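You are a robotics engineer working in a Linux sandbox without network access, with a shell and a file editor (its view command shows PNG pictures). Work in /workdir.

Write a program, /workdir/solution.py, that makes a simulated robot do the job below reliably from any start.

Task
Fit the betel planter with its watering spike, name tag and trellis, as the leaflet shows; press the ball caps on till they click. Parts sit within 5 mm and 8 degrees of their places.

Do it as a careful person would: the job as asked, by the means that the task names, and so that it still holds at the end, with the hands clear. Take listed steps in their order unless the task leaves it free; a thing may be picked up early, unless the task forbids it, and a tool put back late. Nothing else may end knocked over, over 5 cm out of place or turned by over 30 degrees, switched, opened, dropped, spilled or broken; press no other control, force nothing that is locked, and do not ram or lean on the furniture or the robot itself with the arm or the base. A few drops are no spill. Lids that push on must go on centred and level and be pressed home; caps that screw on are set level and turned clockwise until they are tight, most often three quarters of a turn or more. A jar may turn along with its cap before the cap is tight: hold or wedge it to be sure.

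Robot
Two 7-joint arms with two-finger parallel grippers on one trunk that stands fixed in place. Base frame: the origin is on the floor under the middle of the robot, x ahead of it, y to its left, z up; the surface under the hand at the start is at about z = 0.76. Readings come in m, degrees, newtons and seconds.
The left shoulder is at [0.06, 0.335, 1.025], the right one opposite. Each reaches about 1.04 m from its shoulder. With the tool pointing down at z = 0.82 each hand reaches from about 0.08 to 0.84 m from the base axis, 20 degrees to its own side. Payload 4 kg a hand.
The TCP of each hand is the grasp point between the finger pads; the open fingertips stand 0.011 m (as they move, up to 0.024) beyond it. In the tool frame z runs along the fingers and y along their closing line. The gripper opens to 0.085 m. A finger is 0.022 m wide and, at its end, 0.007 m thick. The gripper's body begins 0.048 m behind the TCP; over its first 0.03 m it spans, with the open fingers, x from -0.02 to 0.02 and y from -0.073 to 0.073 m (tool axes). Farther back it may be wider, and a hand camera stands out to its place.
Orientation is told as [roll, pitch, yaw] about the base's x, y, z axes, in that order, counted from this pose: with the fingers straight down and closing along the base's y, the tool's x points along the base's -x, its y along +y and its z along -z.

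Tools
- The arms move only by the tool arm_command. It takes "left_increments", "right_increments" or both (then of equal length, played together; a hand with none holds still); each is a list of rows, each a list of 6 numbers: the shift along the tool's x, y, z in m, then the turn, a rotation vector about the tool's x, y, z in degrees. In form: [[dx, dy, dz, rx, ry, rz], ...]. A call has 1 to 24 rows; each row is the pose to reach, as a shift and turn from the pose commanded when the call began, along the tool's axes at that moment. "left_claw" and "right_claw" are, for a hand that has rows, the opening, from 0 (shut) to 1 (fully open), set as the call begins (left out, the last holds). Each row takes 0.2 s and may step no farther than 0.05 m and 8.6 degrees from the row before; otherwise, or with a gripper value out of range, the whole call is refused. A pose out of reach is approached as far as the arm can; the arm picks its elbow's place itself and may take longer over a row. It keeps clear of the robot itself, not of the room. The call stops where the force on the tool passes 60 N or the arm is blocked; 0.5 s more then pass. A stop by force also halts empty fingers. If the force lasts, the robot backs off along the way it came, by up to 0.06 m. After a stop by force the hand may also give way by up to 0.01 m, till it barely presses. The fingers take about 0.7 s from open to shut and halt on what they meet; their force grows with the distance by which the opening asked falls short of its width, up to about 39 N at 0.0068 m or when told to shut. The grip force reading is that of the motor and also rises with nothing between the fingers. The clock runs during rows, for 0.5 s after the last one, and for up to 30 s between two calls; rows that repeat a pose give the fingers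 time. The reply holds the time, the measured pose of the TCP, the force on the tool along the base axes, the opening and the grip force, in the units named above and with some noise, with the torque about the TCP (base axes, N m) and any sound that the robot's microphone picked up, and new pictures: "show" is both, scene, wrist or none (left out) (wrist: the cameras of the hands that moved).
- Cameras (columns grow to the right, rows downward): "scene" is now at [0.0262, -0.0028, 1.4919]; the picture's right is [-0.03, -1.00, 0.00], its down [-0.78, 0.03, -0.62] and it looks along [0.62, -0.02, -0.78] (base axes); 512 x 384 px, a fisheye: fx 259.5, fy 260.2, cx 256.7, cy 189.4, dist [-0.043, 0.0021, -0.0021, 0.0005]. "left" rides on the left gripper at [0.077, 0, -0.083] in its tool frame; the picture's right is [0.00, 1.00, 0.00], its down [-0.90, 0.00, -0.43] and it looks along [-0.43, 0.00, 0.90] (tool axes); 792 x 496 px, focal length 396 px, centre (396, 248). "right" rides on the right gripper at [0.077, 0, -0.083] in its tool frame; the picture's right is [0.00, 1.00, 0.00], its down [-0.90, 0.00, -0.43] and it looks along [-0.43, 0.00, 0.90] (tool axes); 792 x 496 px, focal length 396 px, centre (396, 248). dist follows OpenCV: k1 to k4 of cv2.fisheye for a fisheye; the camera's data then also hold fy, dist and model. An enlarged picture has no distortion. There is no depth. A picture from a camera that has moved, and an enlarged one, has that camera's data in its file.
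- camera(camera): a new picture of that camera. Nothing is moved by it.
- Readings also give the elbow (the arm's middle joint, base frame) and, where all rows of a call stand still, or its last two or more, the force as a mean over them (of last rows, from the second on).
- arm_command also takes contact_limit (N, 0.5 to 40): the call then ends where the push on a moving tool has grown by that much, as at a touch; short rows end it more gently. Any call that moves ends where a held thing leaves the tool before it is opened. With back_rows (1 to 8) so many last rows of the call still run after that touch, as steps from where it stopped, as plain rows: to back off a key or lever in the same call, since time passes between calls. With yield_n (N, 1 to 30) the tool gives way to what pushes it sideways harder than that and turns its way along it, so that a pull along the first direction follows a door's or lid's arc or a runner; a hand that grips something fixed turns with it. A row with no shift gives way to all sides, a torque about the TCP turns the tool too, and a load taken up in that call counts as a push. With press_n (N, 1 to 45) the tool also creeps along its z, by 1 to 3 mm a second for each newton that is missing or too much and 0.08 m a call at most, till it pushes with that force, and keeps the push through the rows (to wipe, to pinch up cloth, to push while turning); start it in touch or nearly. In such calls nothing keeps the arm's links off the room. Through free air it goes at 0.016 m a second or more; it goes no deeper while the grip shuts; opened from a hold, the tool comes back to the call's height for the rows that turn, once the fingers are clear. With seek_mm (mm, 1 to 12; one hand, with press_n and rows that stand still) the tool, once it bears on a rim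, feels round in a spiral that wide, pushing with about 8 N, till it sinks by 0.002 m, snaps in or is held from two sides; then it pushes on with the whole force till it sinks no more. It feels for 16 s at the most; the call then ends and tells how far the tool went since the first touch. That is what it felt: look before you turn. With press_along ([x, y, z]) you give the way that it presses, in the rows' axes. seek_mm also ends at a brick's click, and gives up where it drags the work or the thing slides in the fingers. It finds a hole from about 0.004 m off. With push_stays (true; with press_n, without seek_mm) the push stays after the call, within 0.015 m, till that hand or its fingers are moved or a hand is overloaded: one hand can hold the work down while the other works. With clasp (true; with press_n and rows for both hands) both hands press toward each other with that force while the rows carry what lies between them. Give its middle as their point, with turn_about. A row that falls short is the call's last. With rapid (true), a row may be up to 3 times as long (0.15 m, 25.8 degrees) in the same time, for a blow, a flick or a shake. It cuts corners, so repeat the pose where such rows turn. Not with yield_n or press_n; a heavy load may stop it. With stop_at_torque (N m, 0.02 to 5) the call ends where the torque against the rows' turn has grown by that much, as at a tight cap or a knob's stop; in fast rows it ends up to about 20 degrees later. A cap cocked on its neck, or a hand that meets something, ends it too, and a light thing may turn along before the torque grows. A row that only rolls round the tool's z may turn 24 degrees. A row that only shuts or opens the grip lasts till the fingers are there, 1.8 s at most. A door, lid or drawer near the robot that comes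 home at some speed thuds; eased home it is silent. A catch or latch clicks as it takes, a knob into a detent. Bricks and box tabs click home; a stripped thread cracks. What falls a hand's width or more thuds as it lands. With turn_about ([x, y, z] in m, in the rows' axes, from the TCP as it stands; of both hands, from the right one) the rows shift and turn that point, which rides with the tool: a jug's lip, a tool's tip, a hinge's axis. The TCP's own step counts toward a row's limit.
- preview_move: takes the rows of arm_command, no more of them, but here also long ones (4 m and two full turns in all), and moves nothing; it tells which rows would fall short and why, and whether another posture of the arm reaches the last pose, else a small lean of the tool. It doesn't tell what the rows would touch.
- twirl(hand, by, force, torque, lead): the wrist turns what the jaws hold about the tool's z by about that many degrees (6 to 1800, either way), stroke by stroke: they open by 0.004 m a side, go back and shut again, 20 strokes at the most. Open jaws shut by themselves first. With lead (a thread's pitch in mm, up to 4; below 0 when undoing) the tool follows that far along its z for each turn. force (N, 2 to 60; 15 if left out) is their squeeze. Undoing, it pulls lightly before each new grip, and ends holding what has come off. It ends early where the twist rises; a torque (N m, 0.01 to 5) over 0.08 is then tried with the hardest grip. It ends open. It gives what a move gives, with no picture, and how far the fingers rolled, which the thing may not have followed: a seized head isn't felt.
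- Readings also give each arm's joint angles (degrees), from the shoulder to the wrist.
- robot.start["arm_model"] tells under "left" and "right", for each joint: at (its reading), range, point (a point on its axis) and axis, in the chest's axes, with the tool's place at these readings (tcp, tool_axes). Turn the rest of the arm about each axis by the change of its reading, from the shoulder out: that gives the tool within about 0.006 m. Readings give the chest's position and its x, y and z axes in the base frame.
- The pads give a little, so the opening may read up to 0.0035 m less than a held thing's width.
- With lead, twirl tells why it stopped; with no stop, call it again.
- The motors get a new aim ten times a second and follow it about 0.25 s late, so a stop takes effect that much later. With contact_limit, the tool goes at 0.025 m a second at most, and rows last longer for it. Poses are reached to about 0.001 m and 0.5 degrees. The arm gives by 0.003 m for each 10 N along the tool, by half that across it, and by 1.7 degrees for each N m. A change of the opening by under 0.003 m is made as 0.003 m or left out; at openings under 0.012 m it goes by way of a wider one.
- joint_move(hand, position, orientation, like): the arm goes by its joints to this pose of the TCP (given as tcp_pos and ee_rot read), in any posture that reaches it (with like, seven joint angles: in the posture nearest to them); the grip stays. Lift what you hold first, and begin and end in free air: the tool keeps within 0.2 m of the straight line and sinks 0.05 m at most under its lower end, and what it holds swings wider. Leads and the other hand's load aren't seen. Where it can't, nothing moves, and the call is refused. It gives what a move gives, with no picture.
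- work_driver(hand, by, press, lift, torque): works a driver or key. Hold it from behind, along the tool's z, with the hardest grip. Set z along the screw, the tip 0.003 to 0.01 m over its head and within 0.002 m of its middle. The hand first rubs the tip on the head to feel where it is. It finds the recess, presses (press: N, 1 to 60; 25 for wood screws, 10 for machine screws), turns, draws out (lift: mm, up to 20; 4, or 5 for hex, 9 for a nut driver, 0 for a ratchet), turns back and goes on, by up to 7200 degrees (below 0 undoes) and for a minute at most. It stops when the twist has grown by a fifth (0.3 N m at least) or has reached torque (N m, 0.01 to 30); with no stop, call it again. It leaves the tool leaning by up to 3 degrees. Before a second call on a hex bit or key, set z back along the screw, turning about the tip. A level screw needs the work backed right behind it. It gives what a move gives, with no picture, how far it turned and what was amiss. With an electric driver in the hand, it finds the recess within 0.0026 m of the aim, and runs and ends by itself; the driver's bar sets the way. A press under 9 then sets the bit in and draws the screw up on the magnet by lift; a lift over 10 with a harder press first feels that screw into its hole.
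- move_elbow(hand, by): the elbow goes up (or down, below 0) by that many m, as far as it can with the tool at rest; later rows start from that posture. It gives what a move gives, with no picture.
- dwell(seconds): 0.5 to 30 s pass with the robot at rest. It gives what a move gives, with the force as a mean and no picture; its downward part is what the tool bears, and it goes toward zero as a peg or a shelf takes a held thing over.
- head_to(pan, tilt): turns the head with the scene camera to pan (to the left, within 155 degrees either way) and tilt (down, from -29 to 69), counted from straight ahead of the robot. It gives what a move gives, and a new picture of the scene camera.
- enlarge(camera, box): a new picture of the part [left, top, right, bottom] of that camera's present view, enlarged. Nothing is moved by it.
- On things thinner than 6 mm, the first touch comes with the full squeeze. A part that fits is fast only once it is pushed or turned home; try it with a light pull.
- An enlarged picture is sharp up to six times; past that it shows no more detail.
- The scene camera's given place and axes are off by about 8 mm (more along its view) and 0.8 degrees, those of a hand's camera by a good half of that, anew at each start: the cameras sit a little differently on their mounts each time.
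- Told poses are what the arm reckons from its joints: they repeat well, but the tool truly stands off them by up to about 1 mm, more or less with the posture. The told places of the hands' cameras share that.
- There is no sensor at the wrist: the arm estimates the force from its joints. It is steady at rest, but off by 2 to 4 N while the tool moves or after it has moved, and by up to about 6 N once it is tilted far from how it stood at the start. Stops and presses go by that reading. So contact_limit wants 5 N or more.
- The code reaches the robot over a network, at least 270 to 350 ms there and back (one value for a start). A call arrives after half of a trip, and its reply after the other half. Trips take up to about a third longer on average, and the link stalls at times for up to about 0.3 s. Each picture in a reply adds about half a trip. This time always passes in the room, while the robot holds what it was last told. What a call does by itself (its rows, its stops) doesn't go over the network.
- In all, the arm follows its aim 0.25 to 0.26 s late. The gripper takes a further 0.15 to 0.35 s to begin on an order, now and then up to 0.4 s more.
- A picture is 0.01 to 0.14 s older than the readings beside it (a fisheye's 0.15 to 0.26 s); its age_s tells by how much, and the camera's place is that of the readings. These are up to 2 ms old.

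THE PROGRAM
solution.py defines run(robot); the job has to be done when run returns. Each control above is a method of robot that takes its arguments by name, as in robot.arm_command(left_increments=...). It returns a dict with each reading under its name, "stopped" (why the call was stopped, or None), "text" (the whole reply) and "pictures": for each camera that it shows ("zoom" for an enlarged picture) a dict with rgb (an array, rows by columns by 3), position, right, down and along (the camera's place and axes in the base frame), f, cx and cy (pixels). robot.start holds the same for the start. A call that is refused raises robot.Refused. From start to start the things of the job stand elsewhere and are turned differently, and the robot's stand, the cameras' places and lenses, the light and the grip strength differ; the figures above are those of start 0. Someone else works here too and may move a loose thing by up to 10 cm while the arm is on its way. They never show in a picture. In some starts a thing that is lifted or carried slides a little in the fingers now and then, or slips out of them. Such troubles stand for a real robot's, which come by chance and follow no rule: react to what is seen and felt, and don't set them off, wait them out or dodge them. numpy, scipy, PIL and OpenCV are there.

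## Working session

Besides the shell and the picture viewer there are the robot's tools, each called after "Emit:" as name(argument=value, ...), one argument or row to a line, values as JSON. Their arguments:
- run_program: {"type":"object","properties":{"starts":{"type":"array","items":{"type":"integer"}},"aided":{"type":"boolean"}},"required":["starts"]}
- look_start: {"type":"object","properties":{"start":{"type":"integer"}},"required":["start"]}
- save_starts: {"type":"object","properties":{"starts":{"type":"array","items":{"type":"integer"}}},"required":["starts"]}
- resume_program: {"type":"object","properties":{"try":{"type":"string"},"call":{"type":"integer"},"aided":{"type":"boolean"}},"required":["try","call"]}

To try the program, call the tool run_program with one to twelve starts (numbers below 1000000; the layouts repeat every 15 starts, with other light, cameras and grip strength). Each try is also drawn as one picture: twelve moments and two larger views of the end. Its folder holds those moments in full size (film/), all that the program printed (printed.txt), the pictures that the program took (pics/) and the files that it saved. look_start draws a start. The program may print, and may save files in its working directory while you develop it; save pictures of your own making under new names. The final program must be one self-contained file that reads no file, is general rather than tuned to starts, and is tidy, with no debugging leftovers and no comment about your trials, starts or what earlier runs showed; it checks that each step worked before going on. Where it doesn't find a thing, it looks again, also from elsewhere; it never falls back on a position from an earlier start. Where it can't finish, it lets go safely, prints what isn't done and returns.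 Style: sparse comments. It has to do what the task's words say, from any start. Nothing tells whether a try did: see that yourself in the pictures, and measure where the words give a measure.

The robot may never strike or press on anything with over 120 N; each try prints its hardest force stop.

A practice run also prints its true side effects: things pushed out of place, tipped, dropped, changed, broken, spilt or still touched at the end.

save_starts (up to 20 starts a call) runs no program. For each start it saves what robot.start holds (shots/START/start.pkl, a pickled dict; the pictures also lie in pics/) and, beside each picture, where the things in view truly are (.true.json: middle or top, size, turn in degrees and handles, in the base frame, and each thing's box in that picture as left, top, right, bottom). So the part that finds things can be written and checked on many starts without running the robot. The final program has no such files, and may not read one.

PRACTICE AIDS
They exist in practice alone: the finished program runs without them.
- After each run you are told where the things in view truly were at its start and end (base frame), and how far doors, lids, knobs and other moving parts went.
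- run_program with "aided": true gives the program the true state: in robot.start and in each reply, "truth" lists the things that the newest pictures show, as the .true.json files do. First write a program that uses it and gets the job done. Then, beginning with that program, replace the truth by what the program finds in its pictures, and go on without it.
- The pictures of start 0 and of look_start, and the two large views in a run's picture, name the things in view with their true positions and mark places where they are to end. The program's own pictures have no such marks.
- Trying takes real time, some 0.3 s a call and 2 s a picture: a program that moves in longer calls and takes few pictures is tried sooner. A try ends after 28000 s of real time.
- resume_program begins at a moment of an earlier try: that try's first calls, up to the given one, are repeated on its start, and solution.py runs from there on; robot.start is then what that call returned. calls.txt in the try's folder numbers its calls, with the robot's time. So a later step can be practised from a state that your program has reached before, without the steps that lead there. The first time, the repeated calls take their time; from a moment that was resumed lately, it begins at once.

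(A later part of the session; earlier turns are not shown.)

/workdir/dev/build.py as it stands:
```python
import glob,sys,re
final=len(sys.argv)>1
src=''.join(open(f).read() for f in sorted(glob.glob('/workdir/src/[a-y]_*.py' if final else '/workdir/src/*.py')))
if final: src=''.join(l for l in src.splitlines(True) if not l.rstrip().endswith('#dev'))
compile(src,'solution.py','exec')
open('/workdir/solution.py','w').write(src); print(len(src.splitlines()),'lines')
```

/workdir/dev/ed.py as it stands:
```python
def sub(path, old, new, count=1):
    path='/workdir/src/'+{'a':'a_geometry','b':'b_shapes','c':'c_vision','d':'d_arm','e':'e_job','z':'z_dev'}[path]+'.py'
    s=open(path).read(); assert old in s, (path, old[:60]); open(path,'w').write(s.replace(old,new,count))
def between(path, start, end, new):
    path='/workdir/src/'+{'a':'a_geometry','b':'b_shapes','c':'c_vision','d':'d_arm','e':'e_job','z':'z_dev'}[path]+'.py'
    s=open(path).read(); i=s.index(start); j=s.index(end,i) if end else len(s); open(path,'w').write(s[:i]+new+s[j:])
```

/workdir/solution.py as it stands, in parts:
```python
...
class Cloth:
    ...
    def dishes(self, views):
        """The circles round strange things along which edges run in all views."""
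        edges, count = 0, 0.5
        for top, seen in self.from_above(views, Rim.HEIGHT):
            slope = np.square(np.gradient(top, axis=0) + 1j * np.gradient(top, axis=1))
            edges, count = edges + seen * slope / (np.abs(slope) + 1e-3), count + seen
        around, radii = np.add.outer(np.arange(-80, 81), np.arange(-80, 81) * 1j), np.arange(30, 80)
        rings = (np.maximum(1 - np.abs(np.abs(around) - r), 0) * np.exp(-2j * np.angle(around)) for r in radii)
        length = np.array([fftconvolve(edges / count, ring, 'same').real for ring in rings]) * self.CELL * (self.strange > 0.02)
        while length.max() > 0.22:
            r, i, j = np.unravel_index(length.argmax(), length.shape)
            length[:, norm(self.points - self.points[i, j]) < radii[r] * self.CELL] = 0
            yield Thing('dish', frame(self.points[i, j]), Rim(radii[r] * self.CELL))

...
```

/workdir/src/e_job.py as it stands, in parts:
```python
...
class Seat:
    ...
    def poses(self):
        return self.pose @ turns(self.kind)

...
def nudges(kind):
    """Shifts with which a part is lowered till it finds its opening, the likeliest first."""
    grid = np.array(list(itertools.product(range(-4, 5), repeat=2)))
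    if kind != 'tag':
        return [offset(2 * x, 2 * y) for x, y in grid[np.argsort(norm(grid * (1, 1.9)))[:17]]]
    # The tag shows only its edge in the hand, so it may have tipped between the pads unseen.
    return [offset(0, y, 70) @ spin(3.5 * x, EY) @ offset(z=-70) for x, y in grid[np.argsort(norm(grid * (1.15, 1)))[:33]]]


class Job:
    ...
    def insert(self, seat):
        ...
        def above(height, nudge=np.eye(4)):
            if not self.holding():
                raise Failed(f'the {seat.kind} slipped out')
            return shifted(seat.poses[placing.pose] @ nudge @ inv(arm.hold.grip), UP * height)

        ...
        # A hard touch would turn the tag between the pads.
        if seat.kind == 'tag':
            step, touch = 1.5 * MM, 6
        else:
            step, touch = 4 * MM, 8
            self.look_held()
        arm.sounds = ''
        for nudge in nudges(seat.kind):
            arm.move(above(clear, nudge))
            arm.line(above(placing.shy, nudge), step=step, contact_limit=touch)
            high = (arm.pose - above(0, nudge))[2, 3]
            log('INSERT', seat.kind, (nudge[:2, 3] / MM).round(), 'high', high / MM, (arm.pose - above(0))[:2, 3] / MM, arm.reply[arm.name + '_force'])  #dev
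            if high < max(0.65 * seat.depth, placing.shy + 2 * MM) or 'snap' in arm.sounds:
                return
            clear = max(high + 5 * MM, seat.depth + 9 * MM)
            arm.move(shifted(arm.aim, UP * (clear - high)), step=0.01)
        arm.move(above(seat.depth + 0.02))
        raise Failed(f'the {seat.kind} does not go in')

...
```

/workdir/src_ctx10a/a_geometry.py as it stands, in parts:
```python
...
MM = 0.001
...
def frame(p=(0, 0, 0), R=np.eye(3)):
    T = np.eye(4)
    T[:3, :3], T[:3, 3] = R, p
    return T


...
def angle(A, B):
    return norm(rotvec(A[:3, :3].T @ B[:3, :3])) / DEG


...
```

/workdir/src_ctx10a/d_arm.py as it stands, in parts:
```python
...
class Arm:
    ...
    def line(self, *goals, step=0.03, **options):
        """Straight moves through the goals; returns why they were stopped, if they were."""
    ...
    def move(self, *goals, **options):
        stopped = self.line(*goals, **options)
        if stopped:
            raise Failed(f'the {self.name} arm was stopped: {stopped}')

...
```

```bash
cd /workdir && ls src && grep -v travel runs/048_start1027/log.txt | cut -c1-190 | sed -n 10,120p
```

```text
a_geometry.py
b_shapes.py
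c_vision.py
d_arm.py
e_job.py
z_dev.py
[  0     0s] leaflet [0.82 0.02 0.76] [ 0.87 -0.03 -0.5 ]
[  0     0s] dishes [0.87 0.46 0.76] 0.136 [ 0.81 -0.53  0.76] 0.084
[  1   226s] place [ 0.13  0.11 -0.98] shy -1.0
[  1   226s] sights [-23.  26.  -0.] [-37. -79.   0.]
[  5   230s] measure planter 0.82 [ 0.08 -0.43  0.17] [-0.05 -0.21  0.09]
[  8   235s] stopped stopped in row 6 (right hand): the force on the tool changed [ 0.58  0.57 33.11] [-1.1, -1.2, 0.7]
[  8   235s] INSERT tag [0. 0.] high 49.94 [0.58 0.57] [-1.1, -1.2, 0.7]
[ 11   240s] stopped stopped in row 9 (right hand): the force on the tool changed [-1.06 -1.18 27.43] [-2.2, -2.2, 0.3]
[ 11   240s] INSERT tag [ 0. -1.] high 47.04 [-1.72 -0.43] [-2.2, -2.2, 0.3]
[ 14   244s] stopped stopped in row 5 (right hand): the force on the tool changed [ 0.62  1.03 33.26] [-0.7, -1.6, 0.2]
[ 14   244s] INSERT tag [0. 1.] high 49.94 [1.28 0.27] [-0.7, -1.6, 0.2]
[ 17   249s] stopped stopped in row 12 (right hand): the force on the tool change [ 0.54  0.44 23.75] [-0.8, -0.8, -0.4]
[ 17   249s] INSERT tag [4. 0.] high 43.36 [1.38 1.17] [-0.8, -0.8, -0.4]
[ 20   254s] stopped stopped in row 7 (right hand): the force on the tool changed [-0.94 -0.64 32.73] [-0.4, -1.5, -0.6]
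[ 20   254s] INSERT tag [-4.  0.] high 46.58 [-1.72 -1.33] [-0.4, -1.5, -0.6]
[ 23   259s] stopped stopped in row 10 (right hand): the force on the tool change [ 0.6   0.29 26.24] [-1.8, -0.8, 0.4]
[ 23   259s] INSERT tag [ 4. -1.] high 42.76 [0.78 1.77] [-1.8, -0.8, 0.4]
[ 26   264s] stopped stopped in row 6 (right hand): the force on the tool changed [-0.5  -0.89 30.93] [-2.3, -2.0, 1.0]
[ 26   264s] INSERT tag [-4.  1.] high 44.78 [-0.62 -2.33] [-2.3, -2.0, 1.0]
[ 29   268s] stopped stopped in row 6 (right hand): the force on the tool changed [ 0.52  0.8  31.45] [-1.3, -1.5, -0.5]
[ 29   268s] INSERT tag [-4. -1.] high 45.38 [-0.92  0.87] [-1.3, -1.5, -0.5]
[ 32   273s] stopped stopped in row 10 (right hand): the force on the tool change [ 0.19  0.5  27.21] [-1.3, -0.3, 0.5]
[ 32   273s] INSERT tag [4. 1.] high 42.36 [1.68 0.47] [-1.3, -0.3, 0.5]
[ 35   278s] stopped stopped in row 8 (right hand): the force on the tool changed [ 0.3  -0.03 29.49] [-0.8, -0.2, 0.1]
[ 35   278s] INSERT tag [ 0. -2.] high 43.34 [-1.02  1.47] [-0.8, -0.2, 0.1]
[ 38   283s] stopped stopped in row 8 (right hand): the force on the tool changed [-0.44 -0.32 29.59] [-0.6, -0.6, 0.8]
[ 38   283s] INSERT tag [0. 2.] high 43.44 [ 0.88 -1.83] [-0.6, -0.6, 0.8]
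[ 41   288s] stopped stopped in row 10 (right hand): the force on the tool change [ 0.35  0.47 27.  ] [-0.5, 0.7, 1.3]
[ 41   288s] INSERT tag [9. 0.] high 40.86 [2.08 1.97] [-0.5, 0.7, 1.3]
[ 44   293s] stopped stopped in row 7 (right hand): the force on the tool changed [-0.92 -0.31 31.44] [-1.2, -0.1, -0.9]
[ 44   293s] INSERT tag [-9.  0.] high 45.29 [-2.42 -1.63] [-1.2, -0.1, -0.9]
[ 47   299s] stopped stopped in row 8 (right hand): the force on the tool changed [ 0.48 -1.35 29.07] [-0.6, 0.0, -0.1]
[ 47   299s] INSERT tag [-4. -2.] high 44.18 [-1.62 -0.53] [-0.6, 0.0, -0.1]
[ 50   303s] stopped stopped in row 7 (right hand): the force on the tool changed [ 0.14  0.66 30.33] [-1.3, -0.3, 0.5]
[ 50   303s] INSERT tag [-4.  2.] high 44.18 [ 0.68 -1.53] [-1.3, -0.3, 0.5]
[ 53   308s] stopped stopped in row 10 (right hand): the force on the tool change [-0.44 -0.36 27.91] [-0.2, -0.2, -0.2]
[ 53   308s] INSERT tag [ 4. -2.] high 41.76 [-0.92  1.87] [-0.2, -0.2, -0.2]
[ 56   314s] stopped stopped in row 10 (right hand): the force on the tool change [ 0.83  0.95 27.71] [0.6, -1.0, 0.7]
[ 56   314s] INSERT tag [4. 2.] high 41.56 [2.98 0.17] [0.6, -1.0, 0.7]
[ 59   320s] stopped stopped in row 11 (right hand): the force on the tool change [ 0.41 -0.39 26.  ] [-0.2, -0.7, 1.4]
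[ 59   320s] INSERT tag [ 9. -1.] high 39.86 [1.48 1.87] [-0.2, -0.7, 1.4]
[ 62   325s] stopped stopped in row 6 (right hand): the force on the tool changed [-1.56 -0.76 31.14] [-1.2, -0.7, -0.2]
[ 62   325s] INSERT tag [-9. -1.] high 44.99 [-3.72 -1.33] [-1.2, -0.7, -0.2]
[ 65   329s] stopped stopped in row 6 (right hand): the force on the tool changed [ 0.43 -0.06 32.59] [-0.5, -1.0, -0.2]
[ 65   329s] INSERT tag [-9.  1.] high 46.59 [-0.42 -2.13] [-0.5, -1.0, -0.2]
[ 68   335s] stopped stopped in row 12 (right hand): the force on the tool change [ 0.4   0.72 23.43] [-2.0, -0.3, 0.3]
[ 68   335s] INSERT tag [9. 1.] high 39.96 [2.78 1.47] [-2.0, -0.3, 0.3]
[ 71   340s] stopped stopped in row 8 (right hand): the force on the tool changed [ 0.61  0.33 29.29] [-1.1, 0.4, 0.7]
[ 71   340s] INSERT tag [0. 3.] high 43.14 [ 2.58 -1.93] [-1.1, 0.4, 0.7]
[ 74   344s] stopped stopped in row 8 (right hand): the force on the tool changed [-0.65 -0.28 29.09] [-0.9, -0.1, 0.3]
[ 74   344s] INSERT tag [ 0. -3.] high 42.94 [-2.62  1.97] [-0.9, -0.1, 0.3]
[ 77   350s] stopped stopped in row 11 (right hand): the force on the tool change [ 0.47  0.36 25.9 ] [-0.2, -0.8, 0.4]
[ 77   350s] INSERT tag [ 9. -2.] high 39.76 [0.88 3.37] [-0.2, -0.8, 0.4]
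[ 80   355s] stopped stopped in row 7 (right hand): the force on the tool changed [-0.7  -0.72 31.04] [1.0, 0.2, 0.1]
[ 80   355s] INSERT tag [-9. -2.] high 44.89 [-3.52 -0.53] [1.0, 0.2, 0.1]
[ 83   359s] stopped stopped in row 7 (right hand): the force on the tool changed [-0.13 -0.21 31.12] [0.5, -0.5, -0.1]
[ 83   359s] INSERT tag [-9.  2.] high 45.09 [-0.32 -3.03] [0.5, -0.5, -0.1]
[ 86   364s] stopped stopped in row 11 (right hand): the force on the tool change [ 0.54  0.77 24.6 ] [-0.7, -1.1, 0.5]
[ 86   364s] INSERT tag [9. 2.] high 39.66 [3.58 0.77] [-0.7, -1.1, 0.5]
[ 89   369s] stopped stopped in row 8 (right hand): the force on the tool changed [ 0.52 -0.02 30.51] [-0.9, -0.4, 0.3]
[ 89   369s] INSERT tag [ 4. -3.] high 44.36 [-0.62  2.97] [-0.9, -0.4, 0.3]
[ 92   374s] stopped stopped in row 6 (right hand): the force on the tool changed [-0.71 -0.38 33.73] [0.2, -1.7, 0.1]
[ 92   374s] INSERT tag [-4.  3.] high 47.58 [ 0.48 -3.33] [0.2, -1.7, 0.1]
[ 95   378s] stopped stopped in row 7 (right hand): the force on the tool changed [ 0.74  0.4  30.62] [-0.5, -1.7, -0.1]
[ 95   378s] INSERT tag [-4. -3.] high 47.48 [-2.02  1.97] [-0.5, -1.7, -0.1]
[ 98   383s] stopped stopped in row 9 (right hand): the force on the tool changed [-0.43 -0.6  27.74] [-0.4, 0.3, 0.8]
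[ 98   383s] INSERT tag [4. 3.] high 44.56 [ 2.38 -2.13] [-0.4, 0.3, 0.8]
[101   389s] stopped stopped in row 10 (right hand): the force on the tool change [ 0.02  0.34 26.25] [-1.2, -0.8, 0.6]
[101   389s] INSERT tag [13.  0.] high 40.12 [2.68 2.67] [-1.2, -0.8, 0.6]
[104   394s] stopped stopped in row 5 (right hand): the force on the tool changed [-0.66  0.17 35.3 ] [-0.2, -1.4, -0.3]
[104   394s] INSERT tag [-13.   0.] high 49.15 [-2.82 -1.73] [-0.2, -1.4, -0.3]
[106   397s] FAILED the tag does not go in
[106   397s] LAY DOWN [0.49 0.15 0.84] [-0.43  0.25  0.87]
[127   442s] SEATED tag 0.17 -8.25 2.44
[135   464s] find tag 0.85 [497.2 137.8 764.7] t90
[135   464s] PLAN tag 16.48 left tilt 70.0 at [ -0. -21.  69.] tool [ 0.22 -0.26 -0.94]
[139   503s] sights [-27. -23.  -0.] [27. 23.  0.]
[145   515s] before taking 0.86 [-0.19  0.33 -3.02] 90.0
[147   517s] before taking 0.9 [-0.3   0.32 -3.02] 90.0
[149   524s] gap 46.0 46.0
[150   525s] place [ 0.94 -0.05 -0.34] shy -1.0
[150   525s] sights [-77.  64.   0.] [ -2. -35.  40.]
[157   538s] measure rack 0.89 [-0.35 -0.33  0.51] [-0.03 -0.1  -0.1 ]
[160   545s] stopped stopped in row 13 (left hand): the force on the tool changed [-0.47 -0.03 23.36] [-1.5, 3.7, 0.0]
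[160   545s] INSERT tag [0. 0.] high 29.77 [-0.47 -0.03] [-1.5, 3.7, 0.0]
[163   550s] stopped stopped in row 10 (left hand): the force on the tool changed [ 0.93 -0.08 26.43] [-0.6, 3.3, -0.7]
[163   550s] INSERT tag [ 0. -1.] high 29.87 [-0.07 -0.03] [-0.6, 3.3, -0.7]
[166   555s] stopped stopped in row 11 (left hand): the force on the tool changed [-0.27 -0.37 26.43] [-1.6, 3.3, -1.1]
[166   555s] INSERT tag [0. 1.] high 29.87 [ 0.73 -0.43] [-1.6, 3.3, -1.1]
[169   561s] stopped stopped in row 11 (left hand): the force on the tool changed [-0.66  0.18 26.52] [-1.2, 1.6, -1.8]
[169   561s] INSERT tag [4. 0.] high 29.97 [-0.67  0.07] [-1.2, 1.6, -1.8]
[172   566s] stopped stopped in row 11 (left hand): the force on the tool changed [ 0.52  0.17 26.52] [-0.5, 2.5, -0.7]
[172   566s] INSERT tag [-4.  0.] high 29.97 [0.53 0.27] [-0.5, 2.5, -0.7]
[175   571s] stopped stopped in row 11 (left hand): the force on the tool changed [ 0.13  0.22 26.42] [-1.7, 3.5, -2.1]
[175   571s] INSERT tag [ 4. -1.] high 29.87 [-0.87  0.17] [-1.7, 3.5, -2.1]
[178   577s] stopped stopped in row 9 (left hand): the force on the tool changed  [ 0.03 -0.27 26.52] [-1.6, 3.2, -0.1]
[178   577s] INSERT tag [-4.  1.] high 29.97 [ 1.03 -0.23] [-1.6, 3.2, -0.1]
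[181   582s] stopped stopped in row 11 (left hand): the force on the tool changed [-0.38 -0.49 26.22] [-2.8, 3.1, -1.3]
[181   582s] INSERT tag [-4. -1.] high 29.67 [-1.37 -0.33] [-2.8, 3.1, -1.3]
[184   587s] stopped stopped in row 11 (left hand): the force on the tool changed [ 0.04  1.03 26.32] [-1.2, 2.9, -1.0]
[184   587s] INSERT tag [4. 1.] high 29.77 [1.03 0.87] [-1.2, 2.9, -1.0]
[188   597s] INSERT tag [ 0. -2.] high 0.17 [-1.57 -0.13] [-1.1, 4.1, 1.9]
[201   619s] find tag 0.80 [ 619.2 -320.   807.3] t8
[201   619s] PLAN tag 2.22 right tilt 10.0 at [-20.   0.  86.] tool [ 0.12  0.09 -0.99]
[206   635s] sights [-35.   2.  -4.] [35. -2.  4.]
[211   644s] before taking 0.78 [-2.6   3.29  0.17] 2.37
[213   647s] before taking 0.86 [-2.61  3.33  0.17] 2.36
[215   652s] gap 3.9 4.0
[216   654s] place [ 0.13  0.11 -0.98] shy -1.0
[216   654s] sights [-23.  26.   0.] [-37. -79.   0.]
[222   665s] measure planter 0.84 [ 0.27 -0.07  0.28] [-0.07 -0.1  -0.06]
```

```bash
cd /workdir && cat > /tmp/e.py <<'EOF'
exec(open('/workdir/dev/ed.py').read())
sub('e', """            arm.move(above(clear, nudge))
            arm.line(above(placing.shy, nudge), step=step, contact_limit=touch)
            high = (arm.pose - above(0, nudge))[2, 3]
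""", """            # The foot feels for the opening unturned, and is turned only inside it.
            shift = frame(nudge[:3, 3])
            turning = [above(seat.depth - 5 * MM, n) for n in (shift, nudge)] if angle(shift, nudge) > 1 else []
            arm.move(above(clear, shift))
            arm.line(*turning, above(placing.shy, nudge), step=step, contact_limit=touch)
            high = (arm.pose @ arm.hold.grip - seat.poses[placing.pose])[2, 3]
""")
sub('e', '''"""Shifts with which a part is lowered till it finds its opening, the likeliest first."""''', '''"""Shifts and turns with which a part is lowered till it finds its opening, the likeliest first."""''')
EOF
python /tmp/e.py && cp dev/z_tag1027.py src/zz_t.py && python dev/build.py && rm src/zz_t.py; grep -h "INSERT tag" runs/0{28,29,32,37}_*/log.txt 2>/dev/null | awk '{print $0}' | cut -c13-60 | head -60
```

```text
1967 lines
 INSERT tag [0. 0.] high 40.57 [0.55 0.27]
 INSERT tag [ 0.  -0.6] high 39.87 [-0.05 -0.43]
 INSERT tag [0.  0.6] high 39.57 [-0.15  0.47]
 INSERT tag [ 0.  -1.2] high 38.87 [ 1.15 -0.83]
 INSERT tag [0.  1.2] high 38.07 [-0.45  1.37]
 INSERT tag [0.  1.8] high 37.57 [-0.95  1.17]
 INSERT tag [ 0.  -1.8] high 30.07 [-0.15 -1.83]
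 INSERT tag [-4.  0.] high 30.07 [-3.85 -2.33]
 INSERT tag [4. 0.] high 35.57 [2.35 2.87]
 INSERT tag [-4.  -0.6] high 28.77 [-2.95 -3.03]
 INSERT tag [0. 0.] high 0.8 [0.07 0.15]
 INSERT tag [0. 0.] high 25.37 [ 0.02 -0.13]
 INSERT tag [0. 0.] high -0.08 [ 0.12 -0.65]
 INSERT tag [0. 0.] high 0.22 [-0.07  0.37]
 INSERT tag [0. 0.] high 2.08 [-0.4   0.58]
 INSERT tag [0. 0.] high 5.06 [-0.33  0.12]
 INSERT tag [0. 0.] high 40.79 [0.47 0.33]
 INSERT tag [ 0.  -0.6] high -0.21 [-0.23 -0.47]
 INSERT tag [0. 0.] high 45.61 [0.07 0.21]
 INSERT tag [ 0.  -0.6] high 45.61 [ 0.07 -0.69]
 INSERT tag [0.  0.6] high 45.51 [-0.23 -0.09]
 INSERT tag [ 0.  -1.2] high 44.41 [-0.33 -0.79]
 INSERT tag [0.  1.2] high 45.41 [0.17 1.01]
 INSERT tag [0.  1.8] high 45.31 [0.67 2.11]
 INSERT tag [ 0.  -1.8] high 4.51 [-0.23 -1.69]
 INSERT tag [0. 0.] high -0.15 [0.28 0.61]
 INSERT tag [0. 0.] high 25.53 [ 0.15 -0.04]
 INSERT tag [0. 0.] high 0.56 [-0.04 -0.17]
 INSERT tag [0 0] high 25.43 [-0.58 -0.31] [-2.3
 INSERT tag [0 0] high 29.17 [-0.17 -0.47] [2.1,
 INSERT tag [ 0 -1] high 25.97 [ 0.33 -0.67] [-0
 INSERT tag [0 0] high -0.87 [-0.17  0.46] [0.4,
 INSERT tag [0 0] high 25.34 [ 0.   -0.24] [-0.9
 INSERT tag [0 0] high -0.36 [ 0.82 -0.31] [-0.6
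 INSERT tag [0 0] high 26.1 [ 0.44 -0.23] [0.4, 
 INSERT tag [0 0] high 41.31 [ 0.17 -0.41] [-0.4
 INSERT tag [ 0 -1] high 0.01 [ 0.87 -0.21] [-1.
 INSERT tag [0 0] high 0.31 [-0.26  0.79] [0.7, 
 INSERT tag [0 0] high 40.2 [-0.63  0.22] [-0.6,
 INSERT tag [ 0 -1] high 40.9 [0.77 0.92] [0.0, 
 INSERT tag [0 1] high 25.5 [ 0.67 -0.78] [0.0, 
 INSERT tag [0 0] high 25.84 [0.03 0.36] [0.5, 2
 INSERT tag [0 0] high 41.28 [-0.32  0.03] [-0.1
 INSERT tag [ 0 -1] high 41.28 [ 0.78 -0.97] [0.
 INSERT tag [0 1] high 41.08 [-0.12  1.23] [-0.2
 INSERT tag [ 0 -2] high 41.28 [ 0.48 -1.67] [-0
 INSERT tag [0 2] high 41.18 [-0.72  1.13] [-0.5
 INSERT tag [-4  0] high 25.88 [-4.52 -0.97] [0.
 INSERT tag [0 0] high 41.61 [0.09 0.74] [-0.3, 
 INSERT tag [ 0 -1] high 41.31 [-0.41 -1.56] [-1
 INSERT tag [0 1] high 41.51 [0.69 0.34] [-1.0, 
 INSERT tag [ 0 -2] high 41.51 [-0.81 -1.56] [-1
 INSERT tag [0 2] high 41.61 [0.69 2.04] [-1.8, 
 INSERT tag [-4  0] high 32.81 [-1.61 -0.36] [1.
 INSERT tag [4 0] high 41.51 [1.29 0.24] [-1.2, 
 INSERT tag [-4 -1] high 0.41 [-1.31 -0.56] [2.7
 INSERT tag [0 0] high -0.62 [-0.03 -0.06] [0.3,
 INSERT tag [0 0] high -0.0 [0.42 0.27] [-0.8, -
 INSERT tag [0 0] high -0.53 [ 0.96 -0.08] [0.6,
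 INSERT tag [0 0] high 0.17 [0.28 0.57] [-0.2, -
```

Emit:
resume_program(
  try="041_start1027",
  call=82,
  aided=true,
)

```text
start 1027: the program ran to its end; ended at 351 s after 74 calls; force stops 0; side effects: none; picture: runs/049_start1027/film.png
truly, at the start (base frame, m): betel planter middle [0.6, 0.056, 0.854], turned -139.0 degrees; long cane middle [0.662, 0.479, 0.839], turned -96.0 degrees; rung middle [0.486, -0.249, 0.782], turned -93.0 degrees; short cane middle [0.573, 0.489, 0.812], turned -96.0 degrees; long cane middle [0.653, 0.395, 0.839], turned -96.0 degrees; rung middle [0.546, -0.252, 0.782], turned -93.0 degrees; short cane middle [0.563, 0.405, 0.812], turned -96.0 degrees; watering spike middle [0.661, -0.208, 0.802], turned -112.0 degrees; name tag middle [0.618, -0.316, 0.807], turned -93.0 degrees; ball cap middle [0.552, 0.359, 0.78], turned 39.0 degrees; ball cap middle [0.439, 0.441, 0.771], turned 66.0 degrees; cane board middle [0.593, 0.402, 0.775], turned -96.0 degrees; rung board middle [0.556, -0.252, 0.782], turned -93.0 degrees
truly, at the end (base frame, m): betel planter middle [0.6, 0.056, 0.854], turned -139.0 degrees; long cane middle [0.662, 0.479, 0.839], turned -96.0 degrees; rung middle [0.486, -0.249, 0.782], turned -93.0 degrees; short cane middle [0.573, 0.489, 0.812], turned -96.0 degrees; long cane middle [0.653, 0.395, 0.839], turned -96.0 degrees; rung middle [0.546, -0.252, 0.782], turned -93.0 degrees; short cane middle [0.563, 0.405, 0.812], turned -96.0 degrees; watering spike middle [0.607, 0.103, 0.839], turned -67.0 degrees; name tag middle [0.552, 0.059, 0.839], turned -139.0 degrees; ball cap middle [0.552, 0.359, 0.78], turned 39.0 degrees; ball cap middle [0.439, 0.441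, 0.771], turned 66.0 degrees
Not finished: practice ends. Not fitted: long cane, long cane, rung, short cane, short cane, rung, cap, cap.
```

```bash
cd /workdir && grep -v "travel\|stopped" runs/049_start1027/log.txt | cut -c1-190 | sed -n 12,60p
```

```text
[  1   225s] place [ 0.13  0.11 -0.98] shy -1.0
[  1   225s] sights [-23.  26.  -0.] [-37. -79.   0.]
[  5   229s] measure planter 0.82 [ 0.24 -0.53  0.57] [-0.01 -0.04 -0.11]
[  8   235s] INSERT tag [0. 0.] high 47.07 [0.29 0.48] [-0.3, -0.2, 1.0]
[ 11   240s] INSERT tag [ 0. -1.] high 46.97 [-0.91  0.88] [0.0, -1.0, 1.0]
[ 14   244s] INSERT tag [0. 1.] high 47.07 [ 0.89 -0.92] [-0.3, -0.8, 1.5]
[ 17   249s] INSERT tag [4. 0.] high 47.11 [-3.01 -2.72] [-0.6, -0.6, 0.6]
[ 20   253s] INSERT tag [-4.  0.] high 47.14 [3.19 2.78] [-0.8, -0.2, 1.3]
[ 23   258s] INSERT tag [ 4. -1.] high 42.2 [-4.91 -2.82] [-1.2, 0.6, 0.1]
[ 26   263s] INSERT tag [-4.  1.] high 47.25 [4.19 2.28] [-1.3, 0.0, 0.4]
[ 29   269s] INSERT tag [-4. -1.] high 34.81 [1.29 2.18] [0.4, 0.6, -1.1]
[ 32   274s] INSERT tag [4. 1.] high 42.0 [-3.01 -3.92] [-1.3, -0.6, 0.0]
[ 35   278s] INSERT tag [ 0. -2.] high 49.02 [-0.31  2.48] [-0.1, -0.3, -0.1]
[ 38   283s] INSERT tag [0. 2.] high 43.47 [-0.11 -2.62] [-0.7, -0.9, -0.2]
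[ 41   288s] INSERT tag [9. 0.] high 43.21 [-5.41 -4.92] [-0.4, 0.1, 0.1]
[ 45   300s] INSERT tag [-9.  0.] high 15.49 [-1.21 -1.12] [2.2, 1.2, -0.8]
[ 48   303s] sights [-23.  26.   0.] [ 23. -26.  -0.]
[ 52   307s] SEATED tag 0.85 1.07 0.82
```

```bash
cd /workdir && rm -rf src_ctx10b && cp -r src src_ctx10b && python dev/build.py final && cp solution.py /tmp/final050.py && grep -n "log(\|shot(\|self.cost\|#dev\|truth\|open(" solution.py; awk 'length>125{print FILENAME": "FNR": "length}' solution.py; python -m pyflakes solution.py 2>&1 | head; python -c "import solution" && echo ok
```

```text
1817 lines
462:        darker = np.log((hsv[:, :-8, 2] + 3) / (hsv[:, 8:, 2] + 3)) * into_hole
655:            yield (np.log(cv2.remap(view.image, pixels, None, cv2.INTER_LINEAR).sum(2) + 30),
solution.py: 666: 128
python3.13: No module named pyflakes
ok
```

```bash
cd /workdir && sed -n 660,670p solution.py && cat > /tmp/e.py <<'EOF'
exec(open('/workdir/dev/ed.py').read())
sub('c', """        length = np.array([fftconvolve(edges / count, ring, 'same').real for ring in rings]) * self.CELL * (self.strange > 0.02)
""", """        length = np.array([fftconvolve(edges / count, ring, 'same').real for ring in rings])
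        length *= self.CELL * (self.strange > 0.02)
""")
EOF
python /tmp/e.py && python dev/build.py final && awk 'length>125{print FILENAME": "FNR": "length}' solution.py; cp solution.py /tmp/final050.py; rm -rf src_ctx10b && cp -r src src_ctx10b; python - <<'EOF'
import ast,builtins
src=open('/workdir/solution.py').read(); tree=ast.parse(src)
defined=set(dir(builtins))
for n in ast.walk(tree):
    if isinstance(n,(ast.FunctionDef,ast.ClassDef)): defined.add(n.name)
    elif isinstance(n,ast.Name) and isinstance(n.ctx,ast.Store): defined.add(n.id)
    elif isinstance(n,ast.arg): defined.add(n.arg)
    elif isinstance(n,ast.alias): defined.add((n.asname or n.name).split('.')[0])
    elif isinstance(n,ast.ExceptHandler) and n.name: defined.add(n.name)
used={n.id for n in ast.walk(tree) if isinstance(n,ast.Name) and isinstance(n.ctx,ast.Load)}
print('undefined',used-defined)
attrs={n.attr for n in ast.walk(tree) if isinstance(n,ast.Attribute)}
print('unused defs',[n.name for n in ast.walk(tree) if isinstance(n,(ast.FunctionDef,ast.ClassDef)) and n.name not in used|attrs and not n.name.startswith('__')])
EOF
```

```text
        edges, count = 0, 0.5
        for top, seen in self.from_above(views, Rim.HEIGHT):
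            slope = np.square(np.gradient(top, axis=0) + 1j * np.gradient(top, axis=1))
            edges, count = edges + seen * slope / (np.abs(slope) + 1e-3), count + seen
        around, radii = np.add.outer(np.arange(-80, 81), np.arange(-80, 81) * 1j), np.arange(30, 80)
        rings = (np.maximum(1 - np.abs(np.abs(around) - r), 0) * np.exp(-2j * np.angle(around)) for r in radii)
        length = np.array([fftconvolve(edges / count, ring, 'same').real for ring in rings]) * self.CELL * (self.strange > 0.02)
        while length.max() > 0.22:
            r, i, j = np.unravel_index(length.argmax(), length.shape)
            length[:, norm(self.points - self.points[i, j]) < radii[r] * self.CELL] = 0
            yield Thing('dish', frame(self.points[i, j]), Rim(radii[r] * self.CELL))
1818 lines
undefined set()
unused defs ['run']
```

Emit:
run_program(
  starts=[1036,1037,1038,1039,1040,1041,1042,1043,1044,1045,1046,1047],
)

```text
start 1036: the program ran to its end; ended at 766 s after 403 calls; force stops 0; side effects: none; picture: runs/050_start1036/film.png
truly, at the start (base frame, m): betel planter middle [0.651, 0.049, 0.854], turned 134.0 degrees; long cane middle [0.63, 0.435, 0.839], turned -90.0 degrees; rung middle [0.487, -0.271, 0.782], turned -88.0 degrees; short cane middle [0.54, 0.435, 0.812], turned -90.0 degrees; long cane middle [0.63, 0.35, 0.839], turned -90.0 degrees; rung middle [0.547, -0.268, 0.782], turned -88.0 degrees; short cane middle [0.54, 0.35, 0.812], turned -90.0 degrees; watering spike middle [0.685, -0.31, 0.794], turned 21.0 degrees; name tag middle [0.625, -0.325, 0.807], turned -88.0 degrees; ball cap middle [0.703, 0.298, 0.775], turned -10.0 degrees; ball cap middle [0.633, 0.498, 0.78], turned -157.0 degrees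; rung board middle [0.557, -0.268, 0.782], turned -88.0 degrees; cane board middle [0.57, 0.35, 0.775], turned -90.0 degrees
truly, at the end (base frame, m): betel planter middle [0.651, 0.049, 0.854], turned 134.0 degrees; long cane middle [0.598, 0.103, 0.921], turned -106.0 degrees; rung middle [0.651, 0.049, 1.042], turned -46.0 degrees; short cane middle [0.599, 0.103, 1.012], turned -92.0 degrees; long cane middle [0.703, -0.005, 0.921], turned -151.0 degrees; rung middle [0.65, 0.049, 0.964], turned -46.0 degrees; short cane middle [0.703, -0.005, 1.013], turned 165.0 degrees; watering spike middle [0.696, 0.045, 0.839], turned 18.0 degrees; name tag middle [0.652, 0.097, 0.839], turned -46.0 degrees; ball cap middle [0.599, 0.103, 1.062], turned 139.0 degrees; ball cap middle [0.703, -0.005, 1.062], turned -162.0 degrees

start 1037: the program ran to its end; ended at 641 s after 344 calls; force stops 0; side effects: none; picture: runs/050_start1037/film.png
truly, at the start (base frame, m): betel planter middle [0.707, 0.144, 0.854], turned -68.0 degrees; long cane middle [0.735, 0.539, 0.839], turned -91.0 degrees; rung middle [0.611, -0.179, 0.782], turned -85.0 degrees; short cane middle [0.645, 0.54, 0.812], turned -91.0 degrees; long cane middle [0.733, 0.454, 0.839], turned -91.0 degrees; rung middle [0.671, -0.174, 0.782], turned -85.0 degrees; short cane middle [0.643, 0.455, 0.812], turned -91.0 degrees; watering spike middle [0.816, -0.09, 0.774], turned -76.0 degrees; name tag middle [0.751, -0.227, 0.807], turned -85.0 degrees; ball cap middle [0.625, 0.586, 0.78], turned 93.0 degrees; ball cap middle [0.846, 0.31, 0.772], turned -139.0 degrees; cane board middle [0.673, 0.455, 0.775], turned -91.0 degrees
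truly, at the end (base frame, m): betel planter middle [0.707, 0.144, 0.854], turned -68.0 degrees; long cane middle [0.679, 0.213, 0.921], turned -144.0 degrees; rung middle [0.708, 0.144, 1.042], turned -68.0 degrees; short cane middle [0.679, 0.214, 1.012], turned -144.0 degrees; long cane middle [0.736, 0.075, 0.921], turned -144.0 degrees; rung middle [0.707, 0.144, 0.964], turned -67.0 degrees; short cane middle [0.736, 0.075, 1.012], turned -84.0 degrees; watering spike middle [0.665, 0.167, 0.839], turned -54.0 degrees; name tag middle [0.688, 0.099, 0.839], turned -67.0 degrees; ball cap middle [0.679, 0.214, 1.062], turned -118.0 degrees; ball cap middle [0.736, 0.075, 1.062], turned 140.0 degrees

start 1038: the program ran to its end; ended at 696 s after 360 calls; force stops 0; side effects: none; picture: runs/050_start1038/film.png
truly, at the start (base frame, m): betel planter middle [0.764, 0.032, 0.854], turned -17.0 degrees; long cane middle [0.721, 0.428, 0.839], turned -82.0 degrees; rung middle [0.62, -0.247, 0.782], turned -90.0 degrees; short cane middle [0.632, 0.416, 0.812], turned -82.0 degrees; long cane middle [0.733, 0.344, 0.839], turned -82.0 degrees; rung middle [0.68, -0.247, 0.782], turned -90.0 degrees; short cane middle [0.644, 0.332, 0.812], turned -82.0 degrees; watering spike middle [0.551, -0.198, 0.794], turned -85.0 degrees; name tag middle [0.755, -0.307, 0.807], turned -90.0 degrees; ball cap middle [0.713, 0.241, 0.78], turned -160.0 degrees; ball cap middle [0.609, 0.251, 0.78], turned -48.0 degrees; rung board middle [0.69, -0.247, 0.782], turned -90.0 degrees
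truly, at the end (base frame, m): betel planter middle [0.764, 0.032, 0.854], turned -17.0 degrees; long cane middle [0.693, 0.054, 0.921], turned -83.0 degrees; rung middle [0.764, 0.031, 1.042], turned 163.0 degrees; short cane middle [0.692, 0.054, 1.012], turned -145.0 degrees; long cane middle [0.836, 0.01, 0.922], turned -113.0 degrees; rung middle [0.765, 0.031, 0.964], turned 163.0 degrees; short cane middle [0.836, 0.009, 1.012], turned -145.0 degrees; watering spike middle [0.721, 0.014, 0.839], turned -118.0 degrees; name tag middle [0.787, -0.01, 0.839], turned -17.0 degrees; ball cap middle [0.836, 0.009, 1.062], turned 139.0 degrees; ball cap middle [0.692, 0.054, 1.062], turned 79.0 degrees

start 1039: the program ran to its end; ended at 673 s after 348 calls; force stops 0; side effects: none; picture: runs/050_start1039/film.png
truly, at the start (base frame, m): betel planter middle [0.634, 0.058, 0.854], turned -150.0 degrees; rung middle [0.552, -0.238, 0.782], turned -86.0 degrees; short cane middle [0.626, 0.419, 0.812], turned -93.0 degrees; long cane middle [0.712, 0.33, 0.839], turned -93.0 degrees; rung middle [0.612, -0.234, 0.782], turned -86.0 degrees; short cane middle [0.622, 0.334, 0.812], turned -93.0 degrees; watering spike middle [0.701, -0.358, 0.802], turned 140.0 degrees; name tag middle [0.69, -0.289, 0.807], turned -86.0 degrees; ball cap middle [0.574, 0.387, 0.78], turned 154.0 degrees; ball cap middle [0.579, 0.242, 0.78], turned 86.0 degrees; rung board middle [0.622, -0.233, 0.782], turned -86.0 degrees
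truly, at the end (base frame, m): betel planter middle [0.634, 0.058, 0.854], turned -150.0 degrees; long cane middle [0.569, 0.021, 0.921], turned -153.0 degrees; rung middle [0.634, 0.059, 1.042], turned -150.0 degrees; short cane middle [0.57, 0.021, 1.012], turned -152.0 degrees; long cane middle [0.699, 0.096, 0.921], turned -123.0 degrees; rung middle [0.635, 0.059, 0.964], turned 30.0 degrees; short cane middle [0.699, 0.096, 1.012], turned -76.0 degrees; watering spike middle [0.651, 0.102, 0.839], turned 171.0 degrees; name tag middle [0.588, 0.071, 0.839], turned 30.0 degrees; ball cap middle [0.57, 0.021, 1.062], turned -157.0 degrees; ball cap middle [0.699, 0.096, 1.062], turned 173.0 degrees

start 1040: the program ran to its end; ended at 736 s after 375 calls; force stops 0; side effects: none; picture: runs/050_start1040/film.png
truly, at the start (base frame, m): betel planter middle [0.707, 0.107, 0.854], turned 34.0 degrees; long cane middle [0.662, 0.518, 0.839], turned -89.0 degrees; rung middle [0.548, -0.192, 0.782], turned -87.0 degrees; short cane middle [0.572, 0.515, 0.812], turned -89.0 degrees; long cane middle [0.664, 0.433, 0.839], turned -89.0 degrees; rung middle [0.608, -0.189, 0.782], turned -87.0 degrees; short cane middle [0.574, 0.43, 0.812], turned -89.0 degrees; watering spike middle [0.687, -0.092, 0.802], turned -156.0 degrees; name tag middle [0.686, -0.245, 0.807], turned -87.0 degrees; ball cap middle [0.609, 0.341, 0.78], turned -161.0 degrees; ball cap middle [0.62, 0.291, 0.78], turned -103.0 degrees; cane board middle [0.604, 0.431, 0.775], turned -89.0 degrees
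truly, at the end (base frame, m): betel planter middle [0.707, 0.107, 0.854], turned 34.0 degrees; long cane middle [0.645, 0.066, 0.921], turned -159.0 degrees; rung middle [0.707, 0.108, 1.042], turned -146.0 degrees; short cane middle [0.646, 0.066, 1.012], turned -85.0 degrees; long cane middle [0.769, 0.149, 0.921], turned -100.0 degrees; rung middle [0.708, 0.108, 0.964], turned -146.0 degrees; short cane middle [0.769, 0.149, 1.012], turned -130.0 degrees; watering spike middle [0.694, 0.063, 0.839], turned -63.0 degrees; ball cap middle [0.646, 0.066, 1.062], turned 109.0 degrees; ball cap middle [0.769, 0.149, 1.062], turned 103.0 degrees

start 1041: the program ran to its end; ended at 740 s after 390 calls; force stops 0; side effects: none; picture: runs/050_start1041/film.png
truly, at the start (base frame, m): betel planter middle [0.659, 0.16, 0.854], turned -16.0 degrees; long cane middle [0.672, 0.565, 0.839], turned -86.0 degrees; rung middle [0.577, -0.16, 0.782], turned -75.0 degrees; short cane middle [0.583, 0.559, 0.812], turned -86.0 degrees; long cane middle [0.678, 0.48, 0.839], turned -86.0 degrees; rung middle [0.635, -0.144, 0.782], turned -75.0 degrees; short cane middle [0.588, 0.474, 0.812], turned -86.0 degrees; watering spike middle [0.597, -0.007, 0.802], turned 102.0 degrees; name tag middle [0.723, -0.182, 0.807], turned -75.0 degrees; ball cap middle [0.677, 0.608, 0.78], turned -155.0 degrees; ball cap middle [0.637, 0.545, 0.78], turned 175.0 degrees; rung board middle [0.645, -0.142, 0.782], turned -75.0 degrees
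truly, at the end (base frame, m): betel planter middle [0.659, 0.16, 0.854], turned -16.0 degrees; long cane middle [0.587, 0.181, 0.921], turned -150.0 degrees; rung middle [0.66, 0.16, 1.042], turned -17.0 degrees; short cane middle [0.587, 0.182, 1.012], turned -147.0 degrees; long cane middle [0.731, 0.139, 0.921], turned -132.0 degrees; rung middle [0.66, 0.16, 0.964], turned -17.0 degrees; short cane middle [0.732, 0.139, 1.013], turned -88.0 degrees; watering spike middle [0.616, 0.142, 0.839], turned 130.0 degrees; name tag middle [0.683, 0.117, 0.839], turned -16.0 degrees; ball cap middle [0.587, 0.181, 1.062], turned 82.0 degrees; ball cap middle [0.732, 0.139, 1.062], turned -170.0 degrees

start 1042: the program ran to its end; ended at 633 s after 347 calls; force stops 0; side effects: none; picture: runs/050_start1042/film.png
truly, at the start (base frame, m): betel planter middle [0.6, 0.056, 0.854], turned -139.0 degrees; long cane middle [0.662, 0.479, 0.839], turned -96.0 degrees; rung middle [0.486, -0.249, 0.782], turned -93.0 degrees; short cane middle [0.573, 0.489, 0.812], turned -96.0 degrees; long cane middle [0.653, 0.395, 0.839], turned -96.0 degrees; rung middle [0.546, -0.252, 0.782], turned -93.0 degrees; short cane middle [0.563, 0.405, 0.812], turned -96.0 degrees; watering spike middle [0.661, -0.208, 0.802], turned -112.0 degrees; name tag middle [0.618, -0.316, 0.807], turned -93.0 degrees; ball cap middle [0.552, 0.359, 0.78], turned 39.0 degrees; ball cap middle [0.439, 0.441, 0.771], turned 66.0 degrees; cane board middle [0.593, 0.402, 0.775], turned -96.0 degrees; rung board middle [0.556, -0.252, 0.782], turned -93.0 degrees; fresh betel leaf middle [0.821, 0.454, 0.765], its own corners [[0.797, 0.398, 0.764], [0.855, 0.404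, 0.765], [0.825, 0.52, 0.764], [0.821, 0.519, 0.764]], 100% lying open
truly, at the end (base frame, m): betel planter middle [0.6, 0.056, 0.854], turned -139.0 degrees; long cane middle [0.544, 0.007, 0.921], turned 170.0 degrees; rung middle [0.602, 0.056, 1.042], turned -139.0 degrees; short cane middle [0.544, 0.007, 1.012], turned -175.0 degrees; long cane middle [0.657, 0.105, 0.921], turned -145.0 degrees; rung middle [0.601, 0.056, 0.964], turned -139.0 degrees; short cane middle [0.658, 0.105, 1.012], turned -86.0 degrees; watering spike middle [0.608, 0.102, 0.839], turned -70.0 degrees; name tag middle [0.552, 0.059, 0.839], turned -139.0 degrees; ball cap middle [0.658, 0.105, 1.062], turned 107.0 degrees; ball cap middle [0.544, 0.007, 1.062], turned -56.0 degrees

start 1043: the program ran to its end; ended at 817 s after 418 calls; force stops 0; side effects: none; picture: runs/050_start1043/film.png
truly, at the start (base frame, m): betel planter middle [0.594, 0.001, 0.854], turned -35.0 degrees; long cane middle [0.628, 0.426, 0.839], turned -94.0 degrees; rung middle [0.488, -0.349, 0.782], turned -89.0 degrees; short cane middle [0.538, 0.432, 0.812], turned -94.0 degrees; long cane middle [0.623, 0.341, 0.839], turned -94.0 degrees; rung middle [0.548, -0.348, 0.782], turned -89.0 degrees; short cane middle [0.533, 0.347, 0.812], turned -94.0 degrees; watering spike middle [0.639, -0.236, 0.802], turned -152.0 degrees; name tag middle [0.624, -0.407, 0.807], turned -89.0 degrees; ball cap middle [0.637, 0.23, 0.78], turned 106.0 degrees; ball cap middle [0.494, 0.406, 0.78], turned -34.0 degrees; cane board middle [0.563, 0.345, 0.775], turned -94.0 degrees; rung board middle [0.558, -0.348, 0.782], turned -89.0 degrees
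truly, at the end (base frame, m): betel planter middle [0.594, 0.001, 0.854], turned -35.0 degrees; long cane middle [0.532, 0.044, 0.921], turned -113.0 degrees; rung middle [0.595, 0.001, 1.042], turned -35.0 degrees; short cane middle [0.532, 0.044, 1.013], turned -173.0 degrees; long cane middle [0.655, -0.041, 0.922], turned -128.0 degrees; rung middle [0.594, 0.002, 0.964], turned -35.0 degrees; short cane middle [0.656, -0.041, 1.013], turned -83.0 degrees; watering spike middle [0.547, -0.002, 0.839], turned -63.0 degrees; name tag middle [0.602, -0.046, 0.839], turned -35.0 degrees; ball cap middle [0.656, -0.041, 1.062], turned 159.0 degrees; ball cap middle [0.533, 0.044, 1.062], turned 61.0 degrees

start 1044: the program ran to its end; ended at 726 s after 377 calls; force stops 0; side effects: none; picture: runs/050_start1044/film.png
truly, at the start (base frame, m): betel planter middle [0.706, 0.054, 0.854], turned 0.0 degrees; long cane middle [0.676, 0.382, 0.839], turned -89.0 degrees; rung middle [0.56, -0.26, 0.782], turned -78.0 degrees; short cane middle [0.586, 0.381, 0.812], turned -89.0 degrees; long cane middle [0.677, 0.297, 0.839], turned -89.0 degrees; rung middle [0.618, -0.247, 0.782], turned -78.0 degrees; short cane middle [0.587, 0.296, 0.812], turned -89.0 degrees; watering spike middle [0.689, -0.371, 0.802], turned 7.0 degrees; name tag middle [0.704, -0.29, 0.807], turned -78.0 degrees; ball cap middle [0.72, 0.347, 0.78], turned -59.0 degrees; rung board middle [0.628, -0.245, 0.782], turned -78.0 degrees; cane board middle [0.617, 0.297, 0.775], turned -89.0 degrees
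truly, at the end (base frame, m): betel planter middle [0.706, 0.054, 0.854], turned 0.0 degrees; long cane middle [0.631, 0.054, 0.921], turned -150.0 degrees; rung middle [0.707, 0.053, 1.042], turned -1.0 degrees; short cane middle [0.631, 0.054, 1.012], turned -149.0 degrees; long cane middle [0.781, 0.053, 0.921], turned -75.0 degrees; rung middle [0.707, 0.054, 0.964], turned -1.0 degrees; short cane middle [0.781, 0.053, 1.012], turned -59.0 degrees; watering spike middle [0.671, 0.024, 0.839], turned 21.0 degrees; name tag middle [0.739, 0.019, 0.839], turned 0.0 degrees; ball cap middle [0.781, 0.053, 1.062], turned -70.0 degrees; ball cap middle [0.631, 0.054, 1.062], turned 113.0 degrees

start 1045: the program ran to its end; ended at 667 s after 358 calls; force stops 0; side effects: none; picture: runs/050_start1045/film.png
truly, at the start (base frame, m): betel planter middle [0.653, 0.004, 0.854], turned 39.0 degrees; long cane middle [0.618, 0.43, 0.839], turned -89.0 degrees; rung middle [0.521, -0.349, 0.782], turned -93.0 degrees; short cane middle [0.528, 0.429, 0.812], turned -89.0 degrees; long cane middle [0.619, 0.345, 0.839], turned -89.0 degrees; rung middle [0.581, -0.351, 0.782], turned -93.0 degrees; short cane middle [0.529, 0.344, 0.812], turned -89.0 degrees; watering spike middle [0.689, -0.415, 0.802], turned -93.0 degrees; name tag middle [0.653, -0.415, 0.807], turned -93.0 degrees; ball cap middle [0.484, 0.446, 0.78], turned -97.0 degrees; ball cap middle [0.567, 0.215, 0.78], turned 108.0 degrees; rung board middle [0.591, -0.352, 0.782], turned -93.0 degrees; cane board middle [0.559, 0.344, 0.775], turned -89.0 degrees
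truly, at the end (base frame, m): betel planter middle [0.653, 0.004, 0.854], turned 39.0 degrees; long cane middle [0.596, -0.044, 0.921], turned -170.0 degrees; rung middle [0.653, 0.003, 1.042], turned -141.0 degrees; short cane middle [0.596, -0.044, 1.012], turned -155.0 degrees; long cane middle [0.711, 0.051, 0.921], turned -110.0 degrees; rung middle [0.654, 0.004, 0.964], turned -140.0 degrees; short cane middle [0.711, 0.051, 1.012], turned -65.0 degrees; watering spike middle [0.644, -0.042, 0.839], turned -113.0 degrees; name tag middle [0.701, -0.001, 0.839], turned 40.0 degrees; ball cap middle [0.596, -0.044, 1.062], turned 110.0 degrees; ball cap middle [0.711, 0.051, 1.062], turned 170.0 degrees

start 1046: the program ran to its end; ended at 640 s after 343 calls; force stops 0; side effects: none; picture: runs/050_start1046/film.png
truly, at the start (base frame, m): betel planter middle [0.672, 0.143, 0.854], turned 127.0 degrees; long cane middle [0.631, 0.533, 0.839], turned -90.0 degrees; rung middle [0.516, -0.147, 0.782], turned -89.0 degrees; short cane middle [0.541, 0.532, 0.812], turned -90.0 degrees; long cane middle [0.632, 0.448, 0.839], turned -90.0 degrees; rung middle [0.576, -0.146, 0.782], turned -89.0 degrees; short cane middle [0.542, 0.447, 0.812], turned -90.0 degrees; watering spike middle [0.682, -0.031, 0.802], turned 58.0 degrees; name tag middle [0.652, -0.205, 0.807], turned -89.0 degrees; ball cap middle [0.491, 0.379, 0.78], turned 168.0 degrees; ball cap middle [0.6, 0.392, 0.78], turned -103.0 degrees; cane board middle [0.572, 0.447, 0.775], turned -90.0 degrees; rung board middle [0.586, -0.146, 0.782], turned -89.0 degrees
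truly, at the end (base frame, m): betel planter middle [0.672, 0.143, 0.854], turned 127.0 degrees; long cane middle [0.626, 0.202, 0.921], turned -142.0 degrees; rung middle [0.672, 0.142, 1.042], turned -53.0 degrees; short cane middle [0.627, 0.202, 1.012], turned -119.0 degrees; long cane middle [0.717, 0.083, 0.921], turned -113.0 degrees; rung middle [0.672, 0.143, 0.964], turned -53.0 degrees; short cane middle [0.718, 0.083, 1.013], turned -82.0 degrees; watering spike middle [0.717, 0.132, 0.839], turned 113.0 degrees; name tag middle [0.679, 0.19, 0.839], turned -52.0 degrees; ball cap middle [0.627, 0.202, 1.062], turned -132.0 degrees; ball cap middle [0.718, 0.084, 1.062], turned 96.0 degrees

start 1047: the program ran to its end; ended at 559 s after 234 calls; force stops 0; side effects: none; picture: runs/050_start1047/film.png
truly, at the start (base frame, m): betel planter middle [0.659, 0.08, 0.854], turned 18.0 degrees; long cane middle [0.628, 0.455, 0.839], turned -94.0 degrees; rung middle [0.485, -0.215, 0.782], turned -91.0 degrees; short cane middle [0.538, 0.461, 0.812], turned -94.0 degrees; long cane middle [0.622, 0.37, 0.839], turned -94.0 degrees; rung middle [0.545, -0.216, 0.782], turned -91.0 degrees; short cane middle [0.532, 0.376, 0.812], turned -94.0 degrees; watering spike middle [0.697, -0.295, 0.774], turned -69.0 degrees; name tag middle [0.619, -0.277, 0.807], turned -91.0 degrees; ball cap middle [0.577, 0.35, 0.78], turned -13.0 degrees; ball cap middle [0.658, 0.301, 0.78], turned -9.0 degrees; cane board middle [0.562, 0.374, 0.775], turned -94.0 degrees; rung board middle [0.555, -0.216, 0.782], turned -91.0 degrees
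truly, at the end (base frame, m): betel planter middle [0.659, 0.08, 0.854], turned 18.0 degrees; long cane middle [0.628, 0.455, 0.839], turned -94.0 degrees; rung middle [0.485, -0.215, 0.782], turned -91.0 degrees; short cane middle [0.538, 0.461, 0.812], turned -94.0 degrees; long cane middle [0.622, 0.37, 0.839], turned -94.0 degrees; rung middle [0.545, -0.216, 0.782], turned -91.0 degrees; short cane middle [0.532, 0.376, 0.812], turned -94.0 degrees; watering spike middle [0.634, 0.041, 0.839], turned 3.0 degrees; name tag middle [0.72, -0.005, 0.762], turned -93.0 degrees; ball cap middle [0.577, 0.35, 0.78], turned -13.0 degrees; ball cap middle [0.658, 0.301, 0.78], turned -9.0 degrees
Not finished: the tag cannot be reached. Not fitted: tag, long cane, long cane, rung, short cane, short cane, rung, cap, cap.
```

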